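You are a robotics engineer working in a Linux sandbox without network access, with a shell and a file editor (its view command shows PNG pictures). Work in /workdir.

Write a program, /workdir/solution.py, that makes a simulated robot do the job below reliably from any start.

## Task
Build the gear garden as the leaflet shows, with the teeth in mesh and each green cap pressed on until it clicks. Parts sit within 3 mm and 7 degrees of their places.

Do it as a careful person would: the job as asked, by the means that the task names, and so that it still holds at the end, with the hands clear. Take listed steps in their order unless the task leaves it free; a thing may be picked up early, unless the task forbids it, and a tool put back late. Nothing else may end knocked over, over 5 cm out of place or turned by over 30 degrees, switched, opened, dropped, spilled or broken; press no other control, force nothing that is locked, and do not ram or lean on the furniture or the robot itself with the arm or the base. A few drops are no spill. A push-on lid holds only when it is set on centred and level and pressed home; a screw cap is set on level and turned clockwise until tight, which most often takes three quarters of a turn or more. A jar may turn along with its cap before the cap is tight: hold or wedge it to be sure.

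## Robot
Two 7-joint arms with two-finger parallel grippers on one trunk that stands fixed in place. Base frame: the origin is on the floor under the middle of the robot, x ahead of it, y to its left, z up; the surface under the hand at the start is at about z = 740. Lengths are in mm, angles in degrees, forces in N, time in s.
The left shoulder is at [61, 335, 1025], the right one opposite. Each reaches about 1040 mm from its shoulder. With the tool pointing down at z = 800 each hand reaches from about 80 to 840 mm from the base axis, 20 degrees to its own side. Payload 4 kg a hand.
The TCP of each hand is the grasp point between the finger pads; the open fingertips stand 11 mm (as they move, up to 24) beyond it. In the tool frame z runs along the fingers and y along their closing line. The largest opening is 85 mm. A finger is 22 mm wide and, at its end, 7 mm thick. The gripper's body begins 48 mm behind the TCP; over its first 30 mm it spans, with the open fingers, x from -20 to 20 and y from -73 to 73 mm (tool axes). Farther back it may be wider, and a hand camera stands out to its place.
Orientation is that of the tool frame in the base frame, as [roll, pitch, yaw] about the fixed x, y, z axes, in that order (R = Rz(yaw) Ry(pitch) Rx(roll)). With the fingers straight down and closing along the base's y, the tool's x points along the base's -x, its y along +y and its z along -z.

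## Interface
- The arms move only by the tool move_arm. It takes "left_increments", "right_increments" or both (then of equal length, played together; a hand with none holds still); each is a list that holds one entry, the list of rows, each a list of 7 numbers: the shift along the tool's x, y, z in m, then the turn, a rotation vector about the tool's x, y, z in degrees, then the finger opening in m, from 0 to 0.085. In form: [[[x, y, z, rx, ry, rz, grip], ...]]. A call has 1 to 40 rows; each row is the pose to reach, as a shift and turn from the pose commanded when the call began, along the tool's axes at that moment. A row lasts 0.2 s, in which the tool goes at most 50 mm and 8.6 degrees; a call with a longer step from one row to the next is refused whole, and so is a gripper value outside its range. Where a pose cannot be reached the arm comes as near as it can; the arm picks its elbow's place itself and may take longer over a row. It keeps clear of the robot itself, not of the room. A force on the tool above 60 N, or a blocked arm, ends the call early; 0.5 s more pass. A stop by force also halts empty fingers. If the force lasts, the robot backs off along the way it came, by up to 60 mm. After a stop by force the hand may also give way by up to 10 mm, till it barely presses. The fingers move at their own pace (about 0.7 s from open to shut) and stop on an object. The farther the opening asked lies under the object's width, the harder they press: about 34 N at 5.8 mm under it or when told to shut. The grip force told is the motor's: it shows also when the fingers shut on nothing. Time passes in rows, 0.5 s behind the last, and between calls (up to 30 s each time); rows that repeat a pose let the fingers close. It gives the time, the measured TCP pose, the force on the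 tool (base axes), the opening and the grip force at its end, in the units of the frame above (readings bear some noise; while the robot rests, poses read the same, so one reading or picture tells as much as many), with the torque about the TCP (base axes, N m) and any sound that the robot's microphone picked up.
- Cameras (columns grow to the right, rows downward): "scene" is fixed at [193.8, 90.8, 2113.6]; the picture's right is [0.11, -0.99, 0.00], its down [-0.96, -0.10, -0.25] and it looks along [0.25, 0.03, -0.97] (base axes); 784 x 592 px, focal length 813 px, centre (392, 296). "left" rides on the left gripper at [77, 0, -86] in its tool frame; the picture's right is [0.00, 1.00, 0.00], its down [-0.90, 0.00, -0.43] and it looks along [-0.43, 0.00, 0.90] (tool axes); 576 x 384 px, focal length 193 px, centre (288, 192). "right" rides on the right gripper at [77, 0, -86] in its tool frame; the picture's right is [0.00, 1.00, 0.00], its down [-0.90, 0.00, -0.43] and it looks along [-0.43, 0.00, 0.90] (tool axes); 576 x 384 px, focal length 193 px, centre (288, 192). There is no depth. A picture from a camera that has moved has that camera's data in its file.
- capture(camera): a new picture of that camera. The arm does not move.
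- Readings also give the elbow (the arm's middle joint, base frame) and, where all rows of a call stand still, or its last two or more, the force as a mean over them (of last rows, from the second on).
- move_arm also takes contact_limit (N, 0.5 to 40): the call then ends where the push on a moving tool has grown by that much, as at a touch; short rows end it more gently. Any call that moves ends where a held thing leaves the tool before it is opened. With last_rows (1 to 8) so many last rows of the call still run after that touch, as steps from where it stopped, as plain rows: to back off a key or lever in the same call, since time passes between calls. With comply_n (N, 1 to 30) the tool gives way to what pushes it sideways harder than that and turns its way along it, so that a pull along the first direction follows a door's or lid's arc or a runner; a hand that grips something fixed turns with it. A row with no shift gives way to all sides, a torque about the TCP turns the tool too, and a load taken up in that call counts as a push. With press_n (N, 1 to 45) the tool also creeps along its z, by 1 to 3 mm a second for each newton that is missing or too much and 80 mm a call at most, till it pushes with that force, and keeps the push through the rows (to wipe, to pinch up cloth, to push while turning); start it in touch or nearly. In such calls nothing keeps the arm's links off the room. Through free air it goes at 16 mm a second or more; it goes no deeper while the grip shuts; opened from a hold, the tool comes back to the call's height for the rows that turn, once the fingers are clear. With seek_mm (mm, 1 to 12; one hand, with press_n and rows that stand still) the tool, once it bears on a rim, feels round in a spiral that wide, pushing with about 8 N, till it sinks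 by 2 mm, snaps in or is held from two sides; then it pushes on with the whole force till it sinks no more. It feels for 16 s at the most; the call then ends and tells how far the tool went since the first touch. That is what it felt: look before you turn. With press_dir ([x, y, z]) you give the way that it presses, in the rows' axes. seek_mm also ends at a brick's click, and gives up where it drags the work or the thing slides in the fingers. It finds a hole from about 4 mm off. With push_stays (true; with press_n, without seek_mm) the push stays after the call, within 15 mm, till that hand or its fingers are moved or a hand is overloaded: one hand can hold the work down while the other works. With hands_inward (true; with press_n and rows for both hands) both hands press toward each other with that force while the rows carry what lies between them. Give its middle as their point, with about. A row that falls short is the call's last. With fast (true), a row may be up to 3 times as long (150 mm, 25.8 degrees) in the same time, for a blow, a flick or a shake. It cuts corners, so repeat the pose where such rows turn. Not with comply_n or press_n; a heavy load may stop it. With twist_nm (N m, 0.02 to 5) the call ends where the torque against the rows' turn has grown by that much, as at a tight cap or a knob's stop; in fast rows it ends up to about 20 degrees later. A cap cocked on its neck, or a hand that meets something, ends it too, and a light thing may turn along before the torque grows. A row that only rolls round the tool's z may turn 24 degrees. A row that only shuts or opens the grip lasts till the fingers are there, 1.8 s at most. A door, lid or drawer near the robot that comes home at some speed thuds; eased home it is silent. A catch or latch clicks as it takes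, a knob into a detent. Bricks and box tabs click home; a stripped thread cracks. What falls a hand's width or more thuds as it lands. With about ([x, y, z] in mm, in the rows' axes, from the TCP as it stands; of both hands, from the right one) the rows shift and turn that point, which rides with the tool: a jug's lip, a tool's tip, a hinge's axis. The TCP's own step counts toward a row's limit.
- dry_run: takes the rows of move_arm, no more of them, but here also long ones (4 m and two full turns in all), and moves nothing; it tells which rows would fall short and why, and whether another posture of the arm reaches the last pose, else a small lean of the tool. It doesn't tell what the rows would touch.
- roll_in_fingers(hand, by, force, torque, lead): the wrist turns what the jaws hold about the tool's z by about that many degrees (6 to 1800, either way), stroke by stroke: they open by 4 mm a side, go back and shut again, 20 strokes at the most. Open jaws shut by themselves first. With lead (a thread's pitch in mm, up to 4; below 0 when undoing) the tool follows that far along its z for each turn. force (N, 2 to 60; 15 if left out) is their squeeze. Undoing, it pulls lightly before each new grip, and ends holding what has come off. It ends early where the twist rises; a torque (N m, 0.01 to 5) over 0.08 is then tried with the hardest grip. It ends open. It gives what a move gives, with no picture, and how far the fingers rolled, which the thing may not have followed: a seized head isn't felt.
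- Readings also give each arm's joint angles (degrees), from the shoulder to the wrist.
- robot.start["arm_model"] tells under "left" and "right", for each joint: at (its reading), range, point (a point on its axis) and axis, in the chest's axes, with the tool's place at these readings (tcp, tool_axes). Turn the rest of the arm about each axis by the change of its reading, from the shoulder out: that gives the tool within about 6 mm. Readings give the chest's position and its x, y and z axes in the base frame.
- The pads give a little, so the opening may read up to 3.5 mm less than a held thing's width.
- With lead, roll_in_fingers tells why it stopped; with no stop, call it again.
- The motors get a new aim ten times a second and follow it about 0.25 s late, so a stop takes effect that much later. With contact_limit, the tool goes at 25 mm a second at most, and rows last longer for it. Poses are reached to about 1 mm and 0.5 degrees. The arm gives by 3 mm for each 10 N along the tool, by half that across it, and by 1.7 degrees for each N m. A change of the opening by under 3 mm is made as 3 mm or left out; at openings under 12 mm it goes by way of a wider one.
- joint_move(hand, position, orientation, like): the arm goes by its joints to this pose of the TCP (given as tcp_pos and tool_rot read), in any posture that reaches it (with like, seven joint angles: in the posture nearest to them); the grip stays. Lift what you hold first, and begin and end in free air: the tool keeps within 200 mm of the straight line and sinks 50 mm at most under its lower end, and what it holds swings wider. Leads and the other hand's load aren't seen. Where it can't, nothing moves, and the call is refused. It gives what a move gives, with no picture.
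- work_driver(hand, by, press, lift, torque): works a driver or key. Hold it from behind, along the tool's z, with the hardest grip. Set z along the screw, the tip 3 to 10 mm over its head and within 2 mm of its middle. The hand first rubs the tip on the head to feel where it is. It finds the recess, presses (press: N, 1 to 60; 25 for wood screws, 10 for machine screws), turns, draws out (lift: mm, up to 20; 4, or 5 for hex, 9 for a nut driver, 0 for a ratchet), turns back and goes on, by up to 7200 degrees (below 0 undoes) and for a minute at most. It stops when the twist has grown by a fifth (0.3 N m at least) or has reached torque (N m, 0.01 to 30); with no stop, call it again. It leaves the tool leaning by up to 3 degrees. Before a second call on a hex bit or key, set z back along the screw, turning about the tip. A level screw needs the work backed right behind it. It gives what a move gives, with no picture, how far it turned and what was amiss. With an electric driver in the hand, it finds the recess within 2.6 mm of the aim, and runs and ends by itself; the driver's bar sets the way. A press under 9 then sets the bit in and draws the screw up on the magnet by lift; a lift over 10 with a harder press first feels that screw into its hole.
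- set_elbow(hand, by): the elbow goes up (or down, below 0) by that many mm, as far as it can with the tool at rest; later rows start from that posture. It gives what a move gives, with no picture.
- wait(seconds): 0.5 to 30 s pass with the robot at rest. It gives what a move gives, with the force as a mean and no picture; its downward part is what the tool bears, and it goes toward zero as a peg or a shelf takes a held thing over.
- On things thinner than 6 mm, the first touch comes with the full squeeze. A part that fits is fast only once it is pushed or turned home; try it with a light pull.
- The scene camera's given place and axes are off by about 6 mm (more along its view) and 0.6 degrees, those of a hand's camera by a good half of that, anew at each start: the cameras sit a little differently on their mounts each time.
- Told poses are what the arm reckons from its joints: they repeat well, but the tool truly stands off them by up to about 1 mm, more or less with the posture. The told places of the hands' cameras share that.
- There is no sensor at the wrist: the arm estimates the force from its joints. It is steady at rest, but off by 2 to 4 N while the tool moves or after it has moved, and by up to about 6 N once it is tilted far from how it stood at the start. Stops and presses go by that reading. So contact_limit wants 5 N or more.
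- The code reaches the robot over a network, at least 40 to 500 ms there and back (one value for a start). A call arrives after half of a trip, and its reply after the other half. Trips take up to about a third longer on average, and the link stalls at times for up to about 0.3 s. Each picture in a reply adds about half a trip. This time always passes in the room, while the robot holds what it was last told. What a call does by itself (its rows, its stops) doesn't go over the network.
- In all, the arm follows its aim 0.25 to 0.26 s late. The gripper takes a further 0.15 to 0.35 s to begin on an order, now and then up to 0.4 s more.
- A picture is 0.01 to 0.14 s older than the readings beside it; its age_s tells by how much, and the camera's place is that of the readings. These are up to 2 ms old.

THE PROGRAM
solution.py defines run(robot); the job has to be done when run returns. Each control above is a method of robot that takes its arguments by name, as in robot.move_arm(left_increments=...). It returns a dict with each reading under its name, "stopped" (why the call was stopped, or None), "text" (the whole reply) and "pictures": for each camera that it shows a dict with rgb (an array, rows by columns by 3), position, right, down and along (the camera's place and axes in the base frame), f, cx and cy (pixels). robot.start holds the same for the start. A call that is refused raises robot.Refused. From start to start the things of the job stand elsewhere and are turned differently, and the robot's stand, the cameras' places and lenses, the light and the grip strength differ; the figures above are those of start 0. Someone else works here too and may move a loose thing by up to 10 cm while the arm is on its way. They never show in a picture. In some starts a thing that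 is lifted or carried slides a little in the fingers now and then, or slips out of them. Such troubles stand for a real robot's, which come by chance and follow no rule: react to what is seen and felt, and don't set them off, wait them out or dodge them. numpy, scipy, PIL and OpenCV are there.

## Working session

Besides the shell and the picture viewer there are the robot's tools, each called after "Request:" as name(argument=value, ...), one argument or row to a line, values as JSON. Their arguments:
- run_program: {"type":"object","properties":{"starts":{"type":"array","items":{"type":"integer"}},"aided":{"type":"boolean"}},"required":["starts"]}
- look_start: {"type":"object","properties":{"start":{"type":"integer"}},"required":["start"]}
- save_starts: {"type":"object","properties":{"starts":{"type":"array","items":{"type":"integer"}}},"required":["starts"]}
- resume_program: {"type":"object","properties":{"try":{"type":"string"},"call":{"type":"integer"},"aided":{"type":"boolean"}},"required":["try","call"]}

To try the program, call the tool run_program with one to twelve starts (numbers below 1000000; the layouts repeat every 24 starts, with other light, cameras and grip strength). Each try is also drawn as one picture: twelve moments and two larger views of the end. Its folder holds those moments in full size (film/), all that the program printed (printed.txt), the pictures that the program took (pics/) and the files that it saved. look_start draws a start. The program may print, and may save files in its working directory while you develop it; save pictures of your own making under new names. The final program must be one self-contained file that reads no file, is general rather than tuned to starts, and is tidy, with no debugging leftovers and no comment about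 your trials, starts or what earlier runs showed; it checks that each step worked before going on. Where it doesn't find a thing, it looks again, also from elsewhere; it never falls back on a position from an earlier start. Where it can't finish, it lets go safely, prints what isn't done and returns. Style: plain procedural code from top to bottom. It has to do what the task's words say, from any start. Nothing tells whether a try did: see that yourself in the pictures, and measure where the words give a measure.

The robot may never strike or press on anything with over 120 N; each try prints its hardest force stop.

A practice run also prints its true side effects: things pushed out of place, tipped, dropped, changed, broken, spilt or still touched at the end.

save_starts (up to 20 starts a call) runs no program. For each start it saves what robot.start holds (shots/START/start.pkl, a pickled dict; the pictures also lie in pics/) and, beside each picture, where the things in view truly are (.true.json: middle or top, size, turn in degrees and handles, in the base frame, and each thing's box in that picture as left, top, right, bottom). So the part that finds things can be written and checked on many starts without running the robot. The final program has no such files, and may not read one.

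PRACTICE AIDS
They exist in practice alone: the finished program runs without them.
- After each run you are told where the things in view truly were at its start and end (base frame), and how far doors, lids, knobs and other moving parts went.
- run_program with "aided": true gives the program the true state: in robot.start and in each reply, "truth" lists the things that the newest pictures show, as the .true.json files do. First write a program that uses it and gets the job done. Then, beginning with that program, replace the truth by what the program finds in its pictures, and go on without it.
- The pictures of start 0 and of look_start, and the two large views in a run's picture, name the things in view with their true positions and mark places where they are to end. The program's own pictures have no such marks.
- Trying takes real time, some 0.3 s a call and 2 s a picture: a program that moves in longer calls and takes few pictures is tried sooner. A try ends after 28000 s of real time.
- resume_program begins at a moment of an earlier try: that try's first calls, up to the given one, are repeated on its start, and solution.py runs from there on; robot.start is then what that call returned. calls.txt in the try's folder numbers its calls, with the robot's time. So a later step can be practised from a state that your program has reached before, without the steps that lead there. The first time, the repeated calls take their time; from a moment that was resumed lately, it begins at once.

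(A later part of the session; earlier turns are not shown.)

```bash
cd /workdir && ls runs | grep 032; ls runs/032_start104 runs/032_start111 2>&1 | head; cat src/i_look.py
```

```text
032_start102
032_start104
032_start108
032_start109
032_start111
032_start112
032_start113
032_start98
runs/032_start104:
log.txt
pics
printed.txt
solution.py

runs/032_start111:
log.txt
pics
printed.txt
# ---------------------------------------------------------------- getting about

def load_points(hand, pose):
    """Points on the hand's load if the hand were in that pose."""
    load = state[hand]["load"]
    position, axes = compose(pose, invert(load["grasp"]))
    return position + surface(load["part"]["kind"])[::11] @ axes.T


def aloft(hand, pose):
    """The pose, lifted if need be so that the hand and its load pass over all the parts."""
    lowest = pose[0][2] + min(np.min(points @ pose[1][2]) for points in hand_points(0.0, 85.0))
    if state[hand]["load"]:
        lowest = min(lowest, load_points(hand, pose)[:, 2].min())
    return raised(pose, max(0.0, state["table"] + TRAVEL_HEIGHT - lowest))


def eased(hand, pose, most_twist):
    """An upright pose near the given one that is easy for the arm."""
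    shoulder = state[hand]["shoulder"]
    outward = heading(pose[0] - shoulder)
    position = shoulder + level(outward) * np.clip(np.linalg.norm((pose[0] - shoulder)[:2]), 430, 560)
    side = outward - np.clip(posture(hand, pose)[2], -most_twist, most_twist)
    return aloft(hand, (position + UP * (pose[0][2] - shoulder[2]), tool_axes(side)))


def ways_between(hand, start, goal):
    """Ways from one pose to another over the parts and clear of the leaflet, the most direct first."""
    start, goal = aloft(hand, start), aloft(hand, goal)
    most = max(1.0, strain(hand, start) + 0.1, strain(hand, goal) + 0.1)
    for stops in ([], [eased(hand, goal, 120)], [eased(hand, start, 120), eased(hand, goal, 120)],
                  [eased(hand, start, 0), eased(hand, goal, 0)]):
        way = [start]
        for stop in stops + [goal]:
            leg = path_between(hand, way[-1], posture(hand, way[-1])[2], stop, 40.0, 7.5)[0]
            way += [aloft(hand, pose) for pose in leg]
        if all(strain(hand, pose) < most and is_clear(pose) for pose in way[1:]):
            yield way


def rise(hand):
    pose = aloft(hand, state[hand]["aim"])
    if pose[0][2] > state[hand]["aim"][0][2] + 1:
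        move(hand, raised(state[hand]["aim"], min(15.0, pose[0][2] - state[hand]["aim"][0][2])), pose, step=20.0)


def way_to(hand, goal):
    """Parks the other hand, lifts this one and gives a way to the goal that the arm can follow; or None."""
    if state["busy"] != hand:
        park(state["busy"])
        state["busy"] = hand
    rise(hand)
    return next((way[1:] for way in ways_between(hand, state[hand]["aim"], goal) if can_follow(hand, way)), None)


def travel(hand, goal, grip=None):
    """Takes the hand to the pose or, if that is low, to travelling height above it."""
    way = way_to(hand, goal)
    if not way:
        raise Trouble("the %s hand has no way to its goal" % hand)
    move(hand, *way, grip=grip)


def park(hand):
    """Takes an empty hand out of the way and straightens out its arm."""
    way = way_to(hand, rest_pose(hand))
    move(hand, *way or [raised(eased(hand, state[hand]["aim"], 175), 120)], grip=85.0)
    reset_posture(hand)


# ---------------------------------------------------------------- looking

def view_from(hand, pose):
    travel(hand, pose, grip=None if state[hand]["load"] else 85.0)
    state[hand]["last_view"] = take_view(hand)
    return state[hand]["last_view"]


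def survey_pose(hand, place, height=215.0):
    """A pose that has the camera over a place, leaning outwards as far as the reach calls for; or None.

    Near the shoulder the hand is turned sideways, so that it does not hide what lies under the arm."""
    line = (place - state[hand]["shoulder"]) * [1, 1, 0]
    near, far = np.linalg.norm(line) < 450, place[0] > state["board"][0][0] + 100
    for shift, lean in product(range(0, 160, 20), range(25 if far else 10, 45, 5)):
        spot = place + (shift if near else -shift) * unit(line)
        pose = aloft(hand, camera_pose([*spot[:2], state["table"]], heading(line) - 80 * near * state[hand]["side"], lean, height))
        if strain(hand, pose) < 0.8 and is_clear(pose):
            return pose
    return None


def survey(places):
    """Pictures from over these places, each by the hand on that side."""
    views = []
    for hand in sorted(HANDS, key=lambda hand: hand != state["busy"]):
        for place in places:
            pose = hand_near(place) == hand and survey_pose(hand, place)
            if pose and way_to(hand, pose):
                views.append(view_from(hand, pose))
    return views


def table_places(shift=0.0):
    """Places all over the work area, in an order that makes a short tour."""
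    rows = (410, 290, 170, 50, -70, -190, -300, -410)
    return [state["board"][0] + [x - shift, y + shift * np.sign(y), 0]
            for i, y in enumerate(rows) for x in (-175, -20, 135)[::1 if i % 2 else -1]]


def viewpoints(hand, target, axes):
    """Poses with these tool axes from which the camera sees a place, each with the way from the place to the camera."""
    ahead, load = level(camera_side(axes)), state[hand]["load"]
    ring, options = target + circle(12 if load else 30, 0, 12), []
    for x, y in grid_points((-100, -60), (61, 61), 0, 20.0).reshape(-1, 3)[:, :2]:
        pose = aloft(hand, (target + x * ahead + y * np.cross(UP, ahead), axes))
        view = place_camera(dict(state[hand]["last_view"], tool=pose, gap=gap_of(hand) if load else 85.0), state[hand]["mount"])
        if in_sight(view, ring).all() and strain(hand, pose) < 0.97 and is_clear(pose):
            if not load or np.linalg.norm(project(view, load_points(hand, pose))[:, None] - project(view, ring), axis=-1).min() > 6:
                options.append((pose, view["at"] - target))
    return options


def look_poses(hand, target, axes):
    """Two poses with these tool axes that show a place well and from different sides; or None."""
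    options = viewpoints(hand, target, axes)
    pairs = [(min(angle_between(a[1], b[1]), 36) - (np.linalg.norm(a[1]) + np.linalg.norm(b[1])) / 5, a[0], b[0])
             for i, a in enumerate(options) for b in options[:i] if angle_between(a[1], b[1]) > 17]
    if not pairs:
        return None
    return sorted(max(pairs, key=lambda pair: pair[0])[1:], key=lambda pose: np.linalg.norm(pose[0] - state[hand]["aim"][0]))


def looking_axes(hand, target):
    return [tool_axes(heading(target - state[hand]["shoulder"]), lean) for lean in (0, 15, 30, 45)]


def look(hand, target, axes):
    """Two close pictures of a place, if possible with the tool turned as it will be for the work there."""
    for turned in [axes] + looking_axes(hand, target):
        poses = look_poses(hand, target, turned)
        if poses and all(way_to(hand, pose) for pose in poses):
            return [view_from(hand, pose) for pose in poses]
    raise Trouble("the %s hand cannot get a look" % hand)


# ---------------------------------------------------------------- keeping track of the parts

def is_known(part):
    return any(part is other for other in state["parts"])


def forget(part):
    state["lost_at"].append(middle_of(part))
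    state["parts"] = [other for other in state["parts"] if other is not part]


def missing(kind, spare=0):
    return max(0, BUILDING_ORDER.count(kind) + spare - sum(part["kind"] == kind for part in state["parts"]))


def is_in_a_gear(place):
    return any(np.linalg.norm(place - middle_of(part)) < MODULE * TEETH[kind] / 2 + 3 for kind in TEETH for part in loose(kind))


def add_parts(kind, places, views, count):
    """Adds up to that many parts that are seen near these places, the clearest first; gives where one showed but faintly."""
    ground, heights = height_map(with_parts=False), height_map()
    taken, faint = [middle_of(part) for part in state["parts"] if part["kind"] == kind], []
    count += len(taken)
    for support, pose in sorted((part_near(kind, place, views, ground, heights, taken) for place in places),
                                key=lambda fit: -fit[0]):
        if support < 0.7 * ENOUGH[kind] or len(taken) == count:
            break
        centre = centre_of(kind, pose)
        if not is_in_a_gear(centre) and all(np.linalg.norm(centre - other) > 12 for other in taken + faint):
            (taken if support > ENOUGH[kind] else faint).append(centre)
            if support > ENOUGH[kind]:
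                state["parts"].append(dict(kind=kind, pose=pose, hole=None, support=support, clicked=False))
    return [(kind, place) for place in faint[:3]]


def find_parts(views, doubted=None):
    """Adds the missing parts that these pictures show to the known ones, and gives the faint hints of further ones.

    Of a doubted kind it looks for one more than is missing."""
    eyes, hints = np.array([view["at"][:2] for view in views]), []
    low, high = eyes.min(0) - 140, eyes.max(0) + 140
    for kind in (*GEAR_ON_HOLE, "daisy", "cap", "axle"):
        spare = int(kind == doubted)
        if missing(kind, spare):
            ground = height_map(with_parts=False)
            places = [place for place in seeds(views, kind, low, high)
                      if ground[map_cells(place)] < state["table"] + 50 and not is_in_a_gear(place)]
            hints += add_parts(kind, places[:6 + 5 * missing(kind, spare)], views, missing(kind, spare))
        if missing(kind, spare):
            huddled = [middle_of(part) + 22 * level(angle) for part in loose(kind) for angle in (45, 135, 225, 315)]
            hints += add_parts(kind, [place for place in huddled if np.all((low < place[:2]) & (place[:2] < high))], views,
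                               missing(kind, spare))
    return hints


def refit(part, views):
    """Brings a part's pose up to date; tells whether the pictures bear it out."""
    kind = part["kind"]
    heights = height_map(without=[part] + seated("axle") * (kind != "axle"))
    pose, support = refine(kind, part["pose"], views, heights)
    support = credit(kind, pose, support, views, heights)
    if kind == "axle" and part["hole"] is None and support < 0.5:
        taken = [middle_of(other) for other in state["parts"] if other is not part]
        afresh = part_near(kind, middle_of(part), views, height_map(with_parts=False), heights, taken)
        support, pose = max((support, pose), afresh, key=lambda fit: fit[0])
    if support < 0.85 * ENOUGH[kind]:
        return False
    part.update(pose=pose, support=support)
    return True


def is_on_seat(part, hole):
    off = middle_of(part) - centre_of(part["kind"], compose(state["board"], seat_pose(part["kind"], hole)))
    lowest = -2.7 if part["kind"] in GEAR_ON_HOLE else -6
    return np.linalg.norm(off[:2]) < 3.0 and lowest < off[2] < 2.8 and tilt_of(part["pose"]) < 7


def note_seated():
    """Counts the loose parts that are seen on an open seat as seated, and drops those that must be mistakes."""
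    for part in [part for part in state["parts"] if part["hole"] is None]:
        part["hole"] = next((hole for hole in seat_goal(part["kind"])["holes"] if is_on_seat(part, hole)), None)
        if part["hole"] is not None and part["kind"] in PROFILE:
            part["pose"] = compose(state["board"], seat_pose(part["kind"], part["hole"]))
    state["parts"] = [part for part in state["parts"] if part["hole"] is not None or seat_goal(part["kind"])["holes"]]


def review(part, views):
    """Checks a part and the loose ones round it against new pictures, and finds those that have moved a little."""
    for other in [part] + loose_neighbours(part, 100):
        ring = middle_of(other) + circle(15, 0, 16)
        if (other is part or all(in_sight(view, ring).all() for view in views)) and not refit(other, views):
            forget(other)
    find_parts(views, part["kind"] if part["kind"] in PROFILE and failures_at(middle_of(part)) else None)
    note_seated()
    if not any(map(missing, BUILDING_ORDER)):
        state["lost_at"] = []


def hand_near(place):
    return "left" if place[1] > state["board"][0][1] - 130 else "right"


def close_views(place):
    """Close pictures of a place by whichever hand can get them; none if neither can."""
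    for hand in sorted(HANDS, key=lambda hand: hand != hand_near(place)):
        if any(look_poses(hand, place, axes) for axes in looking_axes(hand, place)):
            return look(hand, place, tool_axes(0))
    return []


def look_again(part):
    views = close_views(middle_of(part)) if is_known(part) else []
    if views:
        review(part, views)


def search(views, doubted=None):
    """Finds the missing parts in pictures from high up, and looks from close by at whatever showed poorly."""
    count = len(state["parts"])
    hints = find_parts(views, doubted)
    for part in [part for part in state["parts"][count:] if part["support"] < ENOUGH[part["kind"]] + 0.1]:
        look_again(part)
    for kind, place in hints:
        if missing(kind, kind == doubted):
            add_parts(kind, [place], close_views(place), 1)


def search_for_another(kind):
    """Looks all over the table for one more of a kind, in case one of those known is a mistake."""
    search(survey(table_places(25)), kind)


def still_seated(part, views):
    pose = part["pose"]
    if refit(part, views) and is_on_seat(part, part["hole"]):
        return True
    part["pose"] = pose
    return False


def inspect_board():
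    """Looks at each stack from the top down, till a part is seen on its seat; those that are not count as lost."""
    for hole, place in enumerate(hole_places(state["board"])):
        stack = [part for part in state["parts"] if part["hole"] == hole]
        for part in sorted(stack, key=lambda part: -SEAT_LEVEL[part["kind"]]):
            if any(still_seated(part, look("left", place + 25 * UP, tool_axes(side))) for side in (0, 70, -70)):
                break
            forget(part)


def take_stock():
    """Looks for whatever is missing: round the places where it was lost, then all over the table."""
    near = [[place + [x, y, 0] for x, y in ((0, 0), (70, -70), (-70, -70), (-70, 70), (70, 70))] for place in state["lost_at"][:-4:-1]]
    for places in near + [table_places(shift) for shift in (0, 50)]:
        views = survey(places) if any(map(missing, BUILDING_ORDER)) else []
        if views:
            search(views)
    state["lost_at"] = []
    note_seated()


def locate_board():
    for y in (120, 330, -60, 480):
        view = view_from("left", camera_pose([620, y, state["table"]], 0, 15, 400))
        board = find_board(view, state["table"] + MAT_HEIGHT + BOARD_HEIGHT)
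        if board:
            return board
    raise Trouble("the board was not found")


def calibration_views(hand, board):
    """Pictures of the board's holes from many sides."""
    target = hole_places(board)[slice(1, 5) if hand == "left" else slice(4, 6)].mean(0)
    outward, views = heading(target - state[hand]["shoulder"]), []
    for side, lean, height in CALIBRATION_POSES:
        poses = [camera_pose(target - back * level(outward), outward + side, lean, height, height * np.tan(np.radians(18 - lean)))
                 for back in range(0, 200, 10)]
        poses = [pose for pose in poses if posture(hand, aloft(hand, pose))[0] < 700]
        views += [view_from(hand, pose) for pose in poses[:1]]
    return views


def set_right(hand):
    """Calibrates a hand's camera and arm by the board's holes; gives pictures of that hand's side of the table."""
    for _ in range(2):
        close = calibration_views(hand, state["board"])
        views = survey([place for place in table_places() if hand_near(place) == hand])
        if calibrate(hand, close + views, state["board"]):
            state.update(board=state["left"]["board"], table=state["left"]["board"][0][2] - MAT_HEIGHT - BOARD_HEIGHT)
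            return views
    raise Trouble("the %s camera could not be set right by the board" % hand)


def get_bearings():
    """Finds the board, sets both hand cameras right, and finds everything else."""
    state["table"] = TABLE_HEIGHT
    for hand in HANDS:
        reset_posture(hand)
    state["board"] = locate_board()
    views = [state["left"]["last_view"]] + set_right("left") + set_right("right")
    views = [make_view(view["hand"], view["picture"], view["told"], view["gap"]) for view in views]
    find_blocks(views)
    ground = height_map(with_parts=False)
    state["tall"] = widened(ground * (ground > state["table"] + TRAVEL_HEIGHT), 20)
    search(views[1:])
    take_stock()
```

```bash
cd /workdir && cat src/j_work.py dev/trace.py
```

```text
# ---------------------------------------------------------------- handling the parts

def shun(hand, pose):
    state[hand]["shunned"].append(pose)


def next_plan(kind):
    """A plan for one of the loose parts of this kind, or for one in their way; toppled ones go first, while there is room."""
    parts = sorted(loose(kind), key=lambda part: (failures_at(middle_of(part)) // 2, not covers_seat(part, kind),
                                                  tilt_of(part["pose"]) < 30, middle_of(part)[1]))
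    strays = [part for part in state["parts"] if part["kind"] != kind and part["hole"] is None and covers_seat(part, kind)]
    options = [(part, True) for part in strays] + [(part, False) for part in parts]
    options += [(other, True) for part in parts for other in in_the_way_of(part)]
    return next(filter(None, (plan_for(*option) for option in options)), None)


def fingertip_pose(place, room):
    """A hand and a pose that put its shut fingertips on a place, from straight above if possible; or two times None."""
    for lean, hand in product((0, 20, -20), HANDS):
        axes = tool_axes(0, lean)
        found = best_pose(hand, "cap", [(place, np.eye(3))], grasp_spins("cap"), (-tip_depth(0) * axes[:, 2], axes), 0.0, room)
        if found:
            return hand, found["pose"]
    return None, None


def draw_aside(part):
    """Draws a lying part towards free room with the shut fingertips on top of it; tells whether a hand could do that."""
    if not is_known(part) or part["kind"] not in PROFILE or tilt_of(part["pose"]) < 30:
        return False
    points = points_on(part, 7)
    free = np.minimum(distance_from(height_map(without=[part]) > points[:, 2].min() + 4), 25)
    way = max(circle(1, 0, 0.4), key=lambda way: sum(free[map_cells(points + by * way)].mean() for by in (8, 16, 24)))
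    hand, pose = fingertip_pose(points[points[:, 2].argmax()] - 4 * way, room_without([part]))
    if not hand:
        return False
    travel(hand, pose, grip=0.0)
    lower(hand, raised(pose, -6), 1.5)
    position, axes = raised(state[hand]["aim"], -1.2)
    send(hand, path_through(hand, [(position, axes), (position + 36 * way, axes)], 4.0, 4.0), False, contact_limit=15.0)
    rise(hand)
    look_again(part)
    return True


def can_carry_out(plan):
    """Tries the whole plan in thought, and shuns the pose that the arm could not reach."""
    hand, poses, start = plan["hand"], [], state[plan["hand"]]["aim"]
    for stage in (plan["pick"], plan["place"]):
        above = raised(aloft(hand, stage["pose"]), 15)
        ways = (poses + way + [stage["pose"]] * 2 for way in ways_between(hand, start, above))
        poses, start = next((way for way in ways if can_follow(hand, way)), None), above
        if poses is None:
            shun(hand, stage["pose"])
            return False
    return True


def checked_plan(kind):
    """Plans, looks at the part closely with the hand that is to take it, and plans again till both agree.

    Gives None if the look shows that a part of this kind is on its seat already."""
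    count, plan = len(seated(kind)), next_plan(kind)
    for looks in range(6):
        if not plan:
            break
        part, hand, axes = plan["part"], plan["hand"], plan["pick"]["pose"][1]
        state["at_work"] = hand, middle_of(part)
        review(part, look(hand, middle_of(part), axes))
        searched = bool(state["lost_at"])
        if searched:
            take_stock()
        if len(seated(kind)) > count:
            return None
        for _ in range(4):
            plan = is_known(part) and plan_for(part, plan["clearing"]) or next_plan(kind)
            if searched or not plan or plan["part"] is not part or plan["hand"] != hand:
                break
            if not looks and np.linalg.norm(turn_vector(plan["pick"]["pose"][1] @ axes.T)) > 50:
                break
            if can_carry_out(plan):
                return plan
    for part in loose(kind):
        look_again(part)
    take_stock()
    for hand in HANDS:
        state[hand]["shunned"] = []
    if not next_plan(kind):
        any(map(draw_aside, sorted(loose(kind), key=lambda part: -points_on(part)[:, 2].max())))
    raise Trouble("no way was found to fetch the %s" % NAMES[kind])


def is_holding(hand):
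    return squeeze_of(hand) > 2 and abs(gap_of(hand) - state[hand]["load"]["width"]) < 3.5


def pick_up(plan):
    part, hand, pose = plan["part"], plan["hand"], plan["pick"]["pose"]
    kind = part["kind"]
    near = pose[0] + 22 * (part["pose"][1][:, 2] if kind in TEETH else UP), pose[1]
    travel(hand, near, grip=plan["pick"]["opening"])
    if lower(hand, near, 5.0) < 3:
        heights = height_map(without=[part])
        seen, support = fit_pose(kind, part["pose"], [take_view(hand)], heights, (2.5, 1.5), (3, 3, 0.2, 1, 1, 3))
        if support < 0.6 * ENOUGH[kind] or np.linalg.norm(seen[0] - part["pose"][0]) > 2.5:
            raise Trouble("the %s is not where it was" % NAMES[kind])
    if lower(hand, pose) > 1.8:
        shun(hand, pose)
        raise Trouble("the %s hand touched something on its way to the %s" % (hand, NAMES[kind]))
    set_grip(hand, HOLD[kind][1])
    grasp = compose(invert(squared_up(kind, part["pose"])), measured(hand))
    off_middle = (middle_of(part) - measured(hand)[0]) @ pose[1][:, 1]
    state[hand]["load"] = dict(part=part, grasp=(grasp[0] + off_middle * grasp[1][:, 1], grasp[1]), width=plan["width"],
                               taken=dict(plan["pick"], pose=measured(hand)))
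    if not is_holding(hand):
        state[hand]["load"] = None
        set_grip(hand, plan["pick"]["opening"])
        shun(hand, pose)
        raise Trouble("the %s hand did not get hold of the %s" % (hand, NAMES[kind]))
    if kind == "daisy":
        square = np.array([[1, 1], [1, -1], [-1, -1], [-1, 1]])
        state["blocks"] += [(middle_of(part)[:2] + half * square, part["pose"][0][2] + top) for half, top in ((12, -1), (4, 15))]
    rise(hand)


def check_load(hand, view, least=0.0):
    """Sees how the part lies in the fingers; tells whether its foot has shifted by more than the least that counts."""
    load, axes = state[hand]["load"], view["tool"][1]
    kind = load["part"]["kind"]
    if not is_holding(hand):
        raise Trouble("the %s hand has lost its load" % hand)
    expected = compose(view["tool"], invert(load["grasp"]))
    middle = centre_of(kind, expected)
    aside = np.cross(axes[:, 1], unit(middle - view["at"]))
    pinch = view["tool"][0] + (tip_depth(load["width"]) - 5) * axes[:, 2]
    leeway, fits = (1.5, 1.5 if kind in PINCH_AT else 0.3, 1.5, 0.5, 3, 4), []
    for across, pivot in product(range(-10, 11, 2), (0, -8, 8, -16, 16)):
        slid = compose((pinch + across * aside, turn(pivot * axes[:, 1])), (expected[0] - pinch, expected[1]))
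        pose, support = fit_pose(kind, slid, [view], None, (2.0, 1.5, 1.25), leeway, axes)
        fits.append((pose, support - 0.03 * bool(across) - bool(pivot) * (0.25 if kind == "cap" else 0.15)))
    pose, support = max(fits, key=lambda fit: fit[1])
    shifted = support > 0.8 * ENOUGH[kind] and np.linalg.norm(pose[0] - expected[0]) > least
    if shifted:
        load["grasp"] = compose(invert(pose), view["tool"])
    return shifted


def seat_offset(hand, kind, hole, view):
    """How far the seat lies off its reckoned place, as the arm sees it in its present posture."""
    board = state[hand]["board"]
    if kind == "axle":
        place = hole_places(board)[hole]
        pixel = find_hole(view, place, -board[1][:, 0], 4)
        return None if pixel is None else on_plane(view, pixel, place[2]) - place
    below = "axle" if kind in GEAR_ON_HOLE else GEAR_ON_HOLE[hole]
    part = next(part for part in seated(below) if part["hole"] == hole)
    pose = compose(board, seat_pose(below, hole))[0], turn(UP * heading(part["pose"][1][:, 0]))
    heights = height_map(without=[part, state[hand]["load"]["part"]])
    seen, support = fit_pose(below, pose, [view], heights, leeway=(2, 2, 0.01, 0.01, 0.01, 4))
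    return seen[0] - pose[0] if support > ENOUGH[below] else None


def let_go(hand, opening):
    load = state[hand]["load"]
    if state["reply"]["stopped"]:
        send(hand, [raised(state[hand]["aim"], 1.0)] * 2, False)
    load["part"]["pose"] = compose(measured(hand), invert(load["grasp"]))
    state[hand]["load"] = None
    set_grip(hand, opening)
    rise(hand)


def place_for_load(hand, goal, room):
    load = state[hand]["load"]
    place = best_place(hand, load["part"]["kind"], goal, load["grasp"], load["width"], room)
    if not place:
        raise Trouble("there is no way to set the %s down" % NAMES[load["part"]["kind"]])
    return place


def line_up(hand, goal, room):
    """Looks at the load and at its seat, takes it over the seat and gives the place to which the hand has to come down."""
    kind, place = state[hand]["load"]["part"]["kind"], place_for_load(hand, goal, room)
    hole, seat = goal["holes"][place["target"]], goal["poses"][place["target"]]
    target = compose(state[hand]["board"], seat)[0]
    options = viewpoints(hand, target + UP * LEAST_MISS[kind], place["pose"][1])
    view = view_from(hand, min(options, default=[place["pose"]],
                               key=lambda option: angle_between(option[1], UP) + np.linalg.norm(option[0][0] - target) / 8)[0])
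    check_load(hand, view)
    offset = seat_offset(hand, kind, hole, view) if options else None
    for _ in range(4):
        place = place_for_load(hand, dict(goal, poses=[seat]), room)
        pose = place["pose"] if offset is None else (place["pose"][0] + offset, place["pose"][1])
        if not check_load(hand, view_from(hand, pose), 1.0):
            break
    return dict(place, pose=pose, seen=offset is not None)


def work_in(hand, pose):
    """Lowers the load onto its seat, with light touches here and there if it misses; tells whether it went on."""
    load = state[hand]["load"]
    kind, foot = load["part"]["kind"], compose(pose, invert(load["grasp"]))[0]
    side, shifts, turns = camera_side(pose[1]), list(SHIFTS), list(TOOTH_TURNS)
    short, shift, spin = lower(hand, pose), np.zeros(3), np.eye(3)
    while short > max(3.3, LEAST_MISS[kind] - 5) and is_holding(hand):
        on_teeth = kind in GEAR_ON_HOLE and short < 17
        if not (turns if on_teeth else shifts):
            return False
        if on_teeth:
            spin = turn(UP * turns.pop(0) * 360 / TEETH[kind])
        else:
            shift = turn(UP * side) @ [*shifts.pop(0), 0]
        goal, clear = (foot + shift + spin @ (pose[0] - foot), spin @ pose[1]), max(short, LEAST_MISS[kind]) + 3
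        short = lower(hand, goal, 2.0, [raised(state[hand]["aim"], clear - short), raised(goal, clear)])
    return is_holding(hand)


def put_on_seat(hand, goal, room):
    """Sets the load on one of the goal's seats and lets go; a second go is only made if the seat is still to be seen."""
    for again in (False, True):
        place = line_up(hand, goal, room)
        if (place["seen"] or not again) and work_in(hand, raised(place["pose"], 0.3)):
            return let_go(hand, place["opening"])
    raise Trouble("the %s would not go on its seat" % NAMES[state[hand]["load"]["part"]["kind"]])


def put_aside(hand, goal, room):
    """Sets the load down on one of the goal's free spots; a part that leans but a little then rights itself."""
    part, place = state[hand]["load"]["part"], place_for_load(hand, goal, room)
    travel(hand, place["pose"])
    if lower(hand, raised(place["pose"], -0.7)) > 12:
        raise Trouble("the spot for the %s is not free" % NAMES[part["kind"]])
    let_go(hand, place["opening"])
    if tilt_of(part["pose"]) < 30:
        part["pose"] = part["pose"][0], turn(swing(part["pose"][1][:, 2], UP)) @ part["pose"][1]


def has_clicked():
    return state["heard"].rfind("snap") > state["heard"].rfind("pop")


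def bring(kind):
    """Moves one part of this kind to its seat, or a stage nearer to it, and looks at the outcome."""
    plan = checked_plan(kind)
    if not plan:
        return
    part, hand, count = plan["part"], plan["hand"], len(seated(kind))
    if failures_at(middle_of(part)) % 4 == 3 and draw_aside(part):
        raise Trouble("the %s lay awkwardly and has been drawn aside" % NAMES[part["kind"]])
    pick_up(plan)
    room = room_without([part], at_a_pinch=True)
    if not plan["goal"]["holes"]:
        return put_aside(hand, plan["goal"], room)
    state["heard"] = ""
    put_on_seat(hand, plan["goal"], room)
    part["clicked"] = has_clicked()
    views = look(hand, middle_of(part), state[hand]["aim"][1])
    review(part, views)
    if len(seated(kind)) == count:
        look_again(part)
    if len(seated(kind)) == count:
        inspect_board()
        raise Trouble("the %s is not on its seat" % NAMES[kind])
    for gear in (gear for name in GEAR_ON_HOLE for gear in seated(name) if kind in GEAR_ON_HOLE and name != kind):
        still_seated(gear, views)


def recover():
    """Frees the busy hand: a load goes back to where it was taken from, a lost one is looked for."""
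    hand = state["busy"]
    load = state[hand]["load"]
    if load and is_holding(hand):
        travel(hand, load["taken"]["pose"])
        lower(hand, load["taken"]["pose"])
        shun(hand, load["taken"]["pose"])
        let_go(hand, load["taken"]["opening"])
    elif load:
        load["part"]["pose"] = compose(measured(hand), invert(load["grasp"]))
        forget(load["part"])
        state[hand]["load"] = None
    park(hand)
    if state["lost_at"]:
        take_stock()
    if load:
        inspect_board()


def press_cap(cap):
    """Presses a cap down with the shut fingertips, harder and harder till it clicks."""
    top, room = UP * (HEIGHT["cap"] + tip_depth(0)), room_without([cap] + seated("axle"))
    goal = dict(poses=[seat_pose("cap", cap["hole"])], turns=spins(np.arange(0, 360, 10)))
    options = [(hand, best_place(hand, "cap", goal, (top, TOOL_DOWN), 0.0, room)) for hand in HANDS]
    hand, place = next((option for option in options if option[1]), (None, None))
    if not place:
        raise Trouble("a cap cannot be reached from above")
    travel(hand, place["pose"], grip=0.0)
    state["heard"] = ""
    lower(hand, raised(place["pose"], -2), 1.5)
    for force in PRESSING_FORCES:
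        over_middle = np.r_[place["pose"][0][:2], state[hand]["aim"][0][2]], state[hand]["aim"][1]
        send(hand, [over_middle] * 5, False, press_n=force)
        if has_clicked():
            break
    cap["clicked"] = has_clicked()
    send(hand, path_through(hand, [raised(state[hand]["aim"], 8 + ARM_GIVE * force)], 15.0, 8.0), True)
    rise(hand)
    if not cap["clicked"]:
        raise Trouble("a cap has not clicked")


# ---------------------------------------------------------------- the job

def attempt(work, *arguments):
    """Does a step; if it goes wrong, gets the hands free and the scene known again."""
    state["at_work"] = None
    try:
        return work(*arguments)
    except SETBACKS as trouble:
        print("Setback:", trouble)
        state["failures"] += filter(None, [state["at_work"]])
    for _ in range(3):
        try:
            return recover()
        except SETBACKS as trouble:
            print("Setback:", trouble)
    raise Trouble("the hands could not be freed")


def next_kind():
    """The first kind of part, in the leaflet's order, that is not all in place."""
    return next((kind for kind in BUILDING_ORDER if len(seated(kind)) < BUILDING_ORDER.count(kind)), None)


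def build():
    """Places the parts and presses the caps home, then looks it all over and makes good what is amiss."""
    tries = Counter()
    for _ in range(3):
        while kind := next_kind():
            tries[kind, len(seated(kind))] += 1
            if tries[kind, len(seated(kind))] > MOST_TRIES:
                break
            if tries[kind, len(seated(kind))] == MOST_TRIES // 2:
                attempt(search_for_another, kind)
            attempt(bring, kind)
        for cap in 2 * sorted(seated("cap"), key=lambda cap: -cap["hole"]):
            if not cap["clicked"]:
                attempt(press_cap, cap)
        if next_kind():
            return
        attempt(inspect_board)
        attempt(take_stock)
        if not next_kind() and all(cap["clicked"] for cap in seated("cap")):
            return


def report():
    undone = ["%s (%d not in place)" % (NAMES[kind], BUILDING_ORDER.count(kind) - len(seated(kind)))
              for kind in dict.fromkeys(BUILDING_ORDER) if len(seated(kind)) < BUILDING_ORDER.count(kind)]
    undone += ["cap on hole %d (no click heard)" % (cap["hole"] + 1) for cap in seated("cap") if not cap["clicked"]]
    print("Not done: " + ", ".join(undone) if undone else "The gear garden is built.")


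def clear_hands():
    """Sets down whatever is still held, right where the hand is, and takes the hand away."""
    hand = state["busy"]
    if state[hand]["load"] and is_holding(hand):
        lower(hand, raised(state[hand]["aim"], state["table"] - load_points(hand, state[hand]["aim"])[:, 2].min()))
        let_go(hand, state[hand]["load"]["width"] + 10)
    state[hand]["load"] = None
    park(hand)


def run(robot):
    begin(robot)
    try:
        get_bearings()
        build()
    except SETBACKS as trouble:
        print("Giving up:", trouble)
    try:
        clear_hands()
    except SETBACKS as trouble:
        print("The hand could not be parked:", trouble)
    report()


# ======== development trace
import pickle, time, traceback, os
np.set_printoptions(precision=1, suppress=True, linewidth=250)
_L = []; _T = {}; _views = []; _t0 = [0]
def log(*a):
    if not _L: _L.append(open('log.txt', 'w'))
    print('%5.0f %4.0f' % (state['reply'].get('time', 0), time.time() - _t0[0]), *a, file=_L[0], flush=True)
def force_on(hand): return np.array(state['reply'][hand + '_force'])
def _kind(t): return {'wooden axle': 'axle', 'axle cap': 'cap', 'daisy disc': 'daisy'}.get(t['name'], t['name'].split()[0])
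def _err(kind, pose):
    c = centre_of(kind, pose); T = [t for t in _T.get('t', []) if _kind(t) == kind]
    txt = '%s %s t%.0f h%.0f' % (kind, c, tilt_of(pose), heading(pose[1][:, 0 if kind in TEETH else 2]))
    if T:
        t = min(T, key=lambda t: np.linalg.norm(np.array(t['centre']) - c)); e = c - t['centre'] + [0, 0, 9 * (kind == 'red')]
        _T['e'] = e * (np.linalg.norm(e) < 15)
        if np.linalg.norm(e) < 15:
            txt += ' err %s t%d' % (e, t['tilt']) + (' yaw %.1f' % wrap(heading(pose[1][:, 0]) - t['yaw'], 360 / TEETH[kind]) if kind in TEETH else '')
    return txt
def _tool(p): return '%s lean %.0f%s side %.0f' % (p[0], angle_between(p[1][:, 2], -UP), '^' if p[1][2, 0] > 0 else 'v', camera_side(p[1]))
def _wrap(name, after):
    f = globals()[name]
    def g(*a, **k):
        try: r = f(*a, **k)
        except Exception as e:
            if not hasattr(e, 'seen'): e.seen = 1; log('TROUBLE in', name, e if isinstance(e, Trouble) else 'BUG ' + traceback.format_exc())
            raise
        after(r, *a, **k); return r
    globals()[name] = g
def take_view(hand):
    c = state['robot'].capture(camera=hand); _T['t'] = c.get('truth') or []
    v = make_view(hand, c['pictures'][hand], told(hand), gap_of(hand)); l = state[hand]['load']
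    import sys
    _views.append(dict(hand=hand, pic=dict(rgb=cv2.imencode('.png', v['rgb'])[1], f=v['f'], cx=288., cy=192.), tool=v['told'], joints=state['reply'][hand + '_joint angles'], gap=v['gap'], time=state['reply']['time'],
                       by=sys._getframe(1).f_code.co_name, truth=_T['t'], load=l and dict(kind=l['part']['kind'], grasp=l['grasp'], width=l['width']),
                       parts=[dict(p) for p in state['parts']]))
    return v
def _sent(r, hand, poses, free, **o):
    h = [l for l in r['text'].split('\n') if 'heard' in l or 'since' in l]
    if (r['stopped'] and 'as much as was asked' not in r['stopped']) or h:
        log('   send', hand, {k: v for k, v in o.items() if k != 'press_dir'}, measured(hand)[0], 'F', force_on(hand), 'gap', gap_of(hand), (r['stopped'] or '')[:110], h)
_wrap('send', _sent)
_wrap('lower', lambda r, hand, pose, *a: (abs(r) > 1 or np.abs(measured(hand)[0] - pose[0]).max() > 1 or state[hand]['load']) and log('   lower short %.1f' % r, 'xy', (measured(hand)[0] - pose[0])[:2], 'F', force_on(hand)))
_wrap('set_grip', lambda r, hand, gap: (r[hand + '_gripper_force'] > .4 or gap < 16) and log('   grip', round(gap, 1), '->', gap_of(hand), r[hand + '_gripper_force']))
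_wrap('can_follow', lambda r, hand, poses: r or log('   cannot follow', hand, _tool(poses[-1])))
_wrap('calibrate', lambda r, hand, *a: log('calibrate', hand, r and (r[0], heading(r[1][:, 0])), state[hand]['mount'], np.round(state[hand]['offsets'], 2).tolist(), np.round(state[hand]['gains'], 2).tolist()))
_wrap('find_blocks', lambda r, *a: log('blocks', [(b[0].min(0).round().tolist(), b[0].max(0).round().tolist(), round(b[1])) for b in state['blocks'][:4]], len(state['blocks'])))
_seen = set()
def _found(r, views, *a):
    for p in state['parts']:
        if id(p) not in _seen: _seen.add(id(p)); _T.setdefault('keep', []).append(p); log('  found %.2f' % p['support'], _err(p['kind'], p['pose']))
    log('find_parts', len(views), 'views, to #%d' % len(_views), 'missing', {k: missing(k) for k in BUILDING_ORDER if missing(k)})
_wrap('find_parts', _found)
_wrap('refit', lambda r, part, views: (not r or part is _T.get('main') or part['hole'] is not None and part['support'] < .5) and log('   refit #%d' % len(_views), r, '%.2f' % part['support'], _err(part['kind'], part['pose'])))
_review = review
def review(part, views): _T['main'] = part; _review(part, views)
_wrap('checked_plan', lambda p, kind: p and log('PLAN', kind, p['hand'], 'cost %.1f' % p['cost'], 'pick', _tool(p['pick']['pose']), 'open', round(p['pick']['opening'], 1), '| place', _tool(p['place']['pose']), p['goal']['holes'] and p['goal']['holes'][p['place']['target']], 'clearing' * p['clearing'], 'w', p['width']))
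_check = check_load
def check_load(hand, view, least=0.0):
    _views[-1]['by'] = 'check_load'
    l = state[hand]['load']; k = l['part']['kind']; a = compose(view['tool'], invert(l['grasp'])); r = _check(hand, view, least); b = compose(view['tool'], invert(l['grasp'])); R = view['tool'][1]
    if r or not least or _err(k, a) and np.abs(_T.get('e', 0)).max() > 2.2: log('   in hand #%d' % len(_views), gap_of(hand), _err(k, b), '| moved', (centre_of(k, b) - centre_of(k, a)) @ R, turn_vector(b[1] @ a[1].T) @ R, 'AGAIN' * (least > 0))
    return r
_wrap('seat_offset', lambda r, hand, kind, hole, view: log('   seat', hole, 'offset', r))
_wrap('forget', lambda r, part: log('   forget', _err(part['kind'], part['pose']), part['hole']))
_wrap('draw_aside', lambda r, part: log('DRAWN', r, _err(part['kind'], part['pose'])))
_wrap('inspect_board', lambda r: log('inspected'))
for _n in ('pick_up', 'put_aside', 'put_on_seat', 'bring', 'travel', 'recover', 'press_cap', 'move'): _wrap(_n, lambda *a, **k: None)
_run = run
def run(robot):
    _t0[0] = time.time()
    try: _run(robot)
    except Exception: print(traceback.format_exc()[-1500:]); log(traceback.format_exc())
    log('end')
    pickle.dump(dict(views=_views, start={k: v for k, v in robot.start.items() if k != 'pictures'}, blocks=state['blocks'],
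                     arms={h: dict(mount=state[h]['mount'], offsets=state[h]['offsets'], gains=state[h]['gains'], board=state[h].get('board')) for h in HANDS}), open('trace.pkl', 'wb'))
```

```bash
cd /workdir && for s in 104 111 112; do echo == $s; wc -l runs/032_start$s/log.txt; tail -4 runs/032_start$s/log.txt | cut -c1-220; cat runs/032_start$s/printed.txt | tail -5; ls runs/032_start$s/pics | wc -l; done; free -g; df -h /workdir | tail -1; du -sh runs
```

```text
== 104
3 runs/032_start104/log.txt
   99   74 calibrate left (array([595.3, 165.6, 770.1]), 0.049522032765518066) [-0.5  2.4  2.7 -0.2  0.2  0.2] [-0.0, 0.18, 0.12, -0.07, -0.04, -0.01] [0.74, 0.79, 0.81]
  169  133 calibrate right (array([595. , 165.2, 770.3]), 0.12063411734173277) [ 0.7 -1.1  0.6  0.1 -0.2 -0.4] [0.0, 0.17, -0.21, -0.22, 0.1, 0.13] [0.79, 0.88, 0.94]
  169  146 blocks [([515.0, 25.0], [675.0, 306.0], 770), ([469.0, -195.0], [964.0, 524.0], 748), ([505.0, -163.0], [590.0, -32.0], 769), ([831.0, -48.0], [1141.0, 378.0], 768)] 18
88
== 111
3 runs/032_start111/log.txt
  107   78 calibrate left (array([595.4, 165.6, 771.5]), 0.07764136719162949) [ 1.4 -3.5 -5.2  0.1  0.2 -0.1] [0.0, -0.09, 0.03, 0.01, 0.01, 0.01] [0.96, 0.95, 0.92]
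  185  140 calibrate right (array([595.2, 165.6, 771.5]), 0.024103046283926795) [-0.9  3.4  0.6  0.2  0.4 -0.1] [-0.11, 0.11, 0.18, -0.1, -0.13, 0.05] [1.06, 1.08, 1.07]
  185  156 blocks [([515.0, 25.0], [676.0, 306.0], 772), ([469.0, -195.0], [964.0, 524.0], 750), ([508.0, -161.0], [590.0, -32.0], 771), ([831.0, -48.0], [1094.0, 378.0], 770)] 18
88
== 112
3 runs/032_start112/log.txt
   79   63 calibrate left (array([594.6, 165.4, 770.9]), 0.06606695387408185) [ 3.  -3.5 -3.6  0.1 -0.  -0.1] [0.0, -0.05, -0.03, 0.16, 0.03, -0.08] [0.86, 0.85, 0.84]
  135  108 calibrate right (array([594.6, 165.6, 770.9]), 0.02133577658142008) [ 5.9  2.9  1.2 -0.2 -0.1  0.2] [-0.03, 0.01, 0.01, -0.0, 0.04, 0.02] [1.09, 1.09, 1.09]
  135  115 blocks [([514.0, 25.0], [675.0, 306.0], 771), ([468.0, -193.0], [969.0, 524.0], 749), ([507.0, -161.0], [589.0, -33.0], 770), ([830.0, -48.0], [1105.0, 376.0], 769)] 18
88
               total        used        free      shared  buff/cache   available
Mem:               3           0           3           0           0           3
Swap:              0           0           0
/dev/vda        252G  9.2G   72G  12% /
7.7G	runs
```

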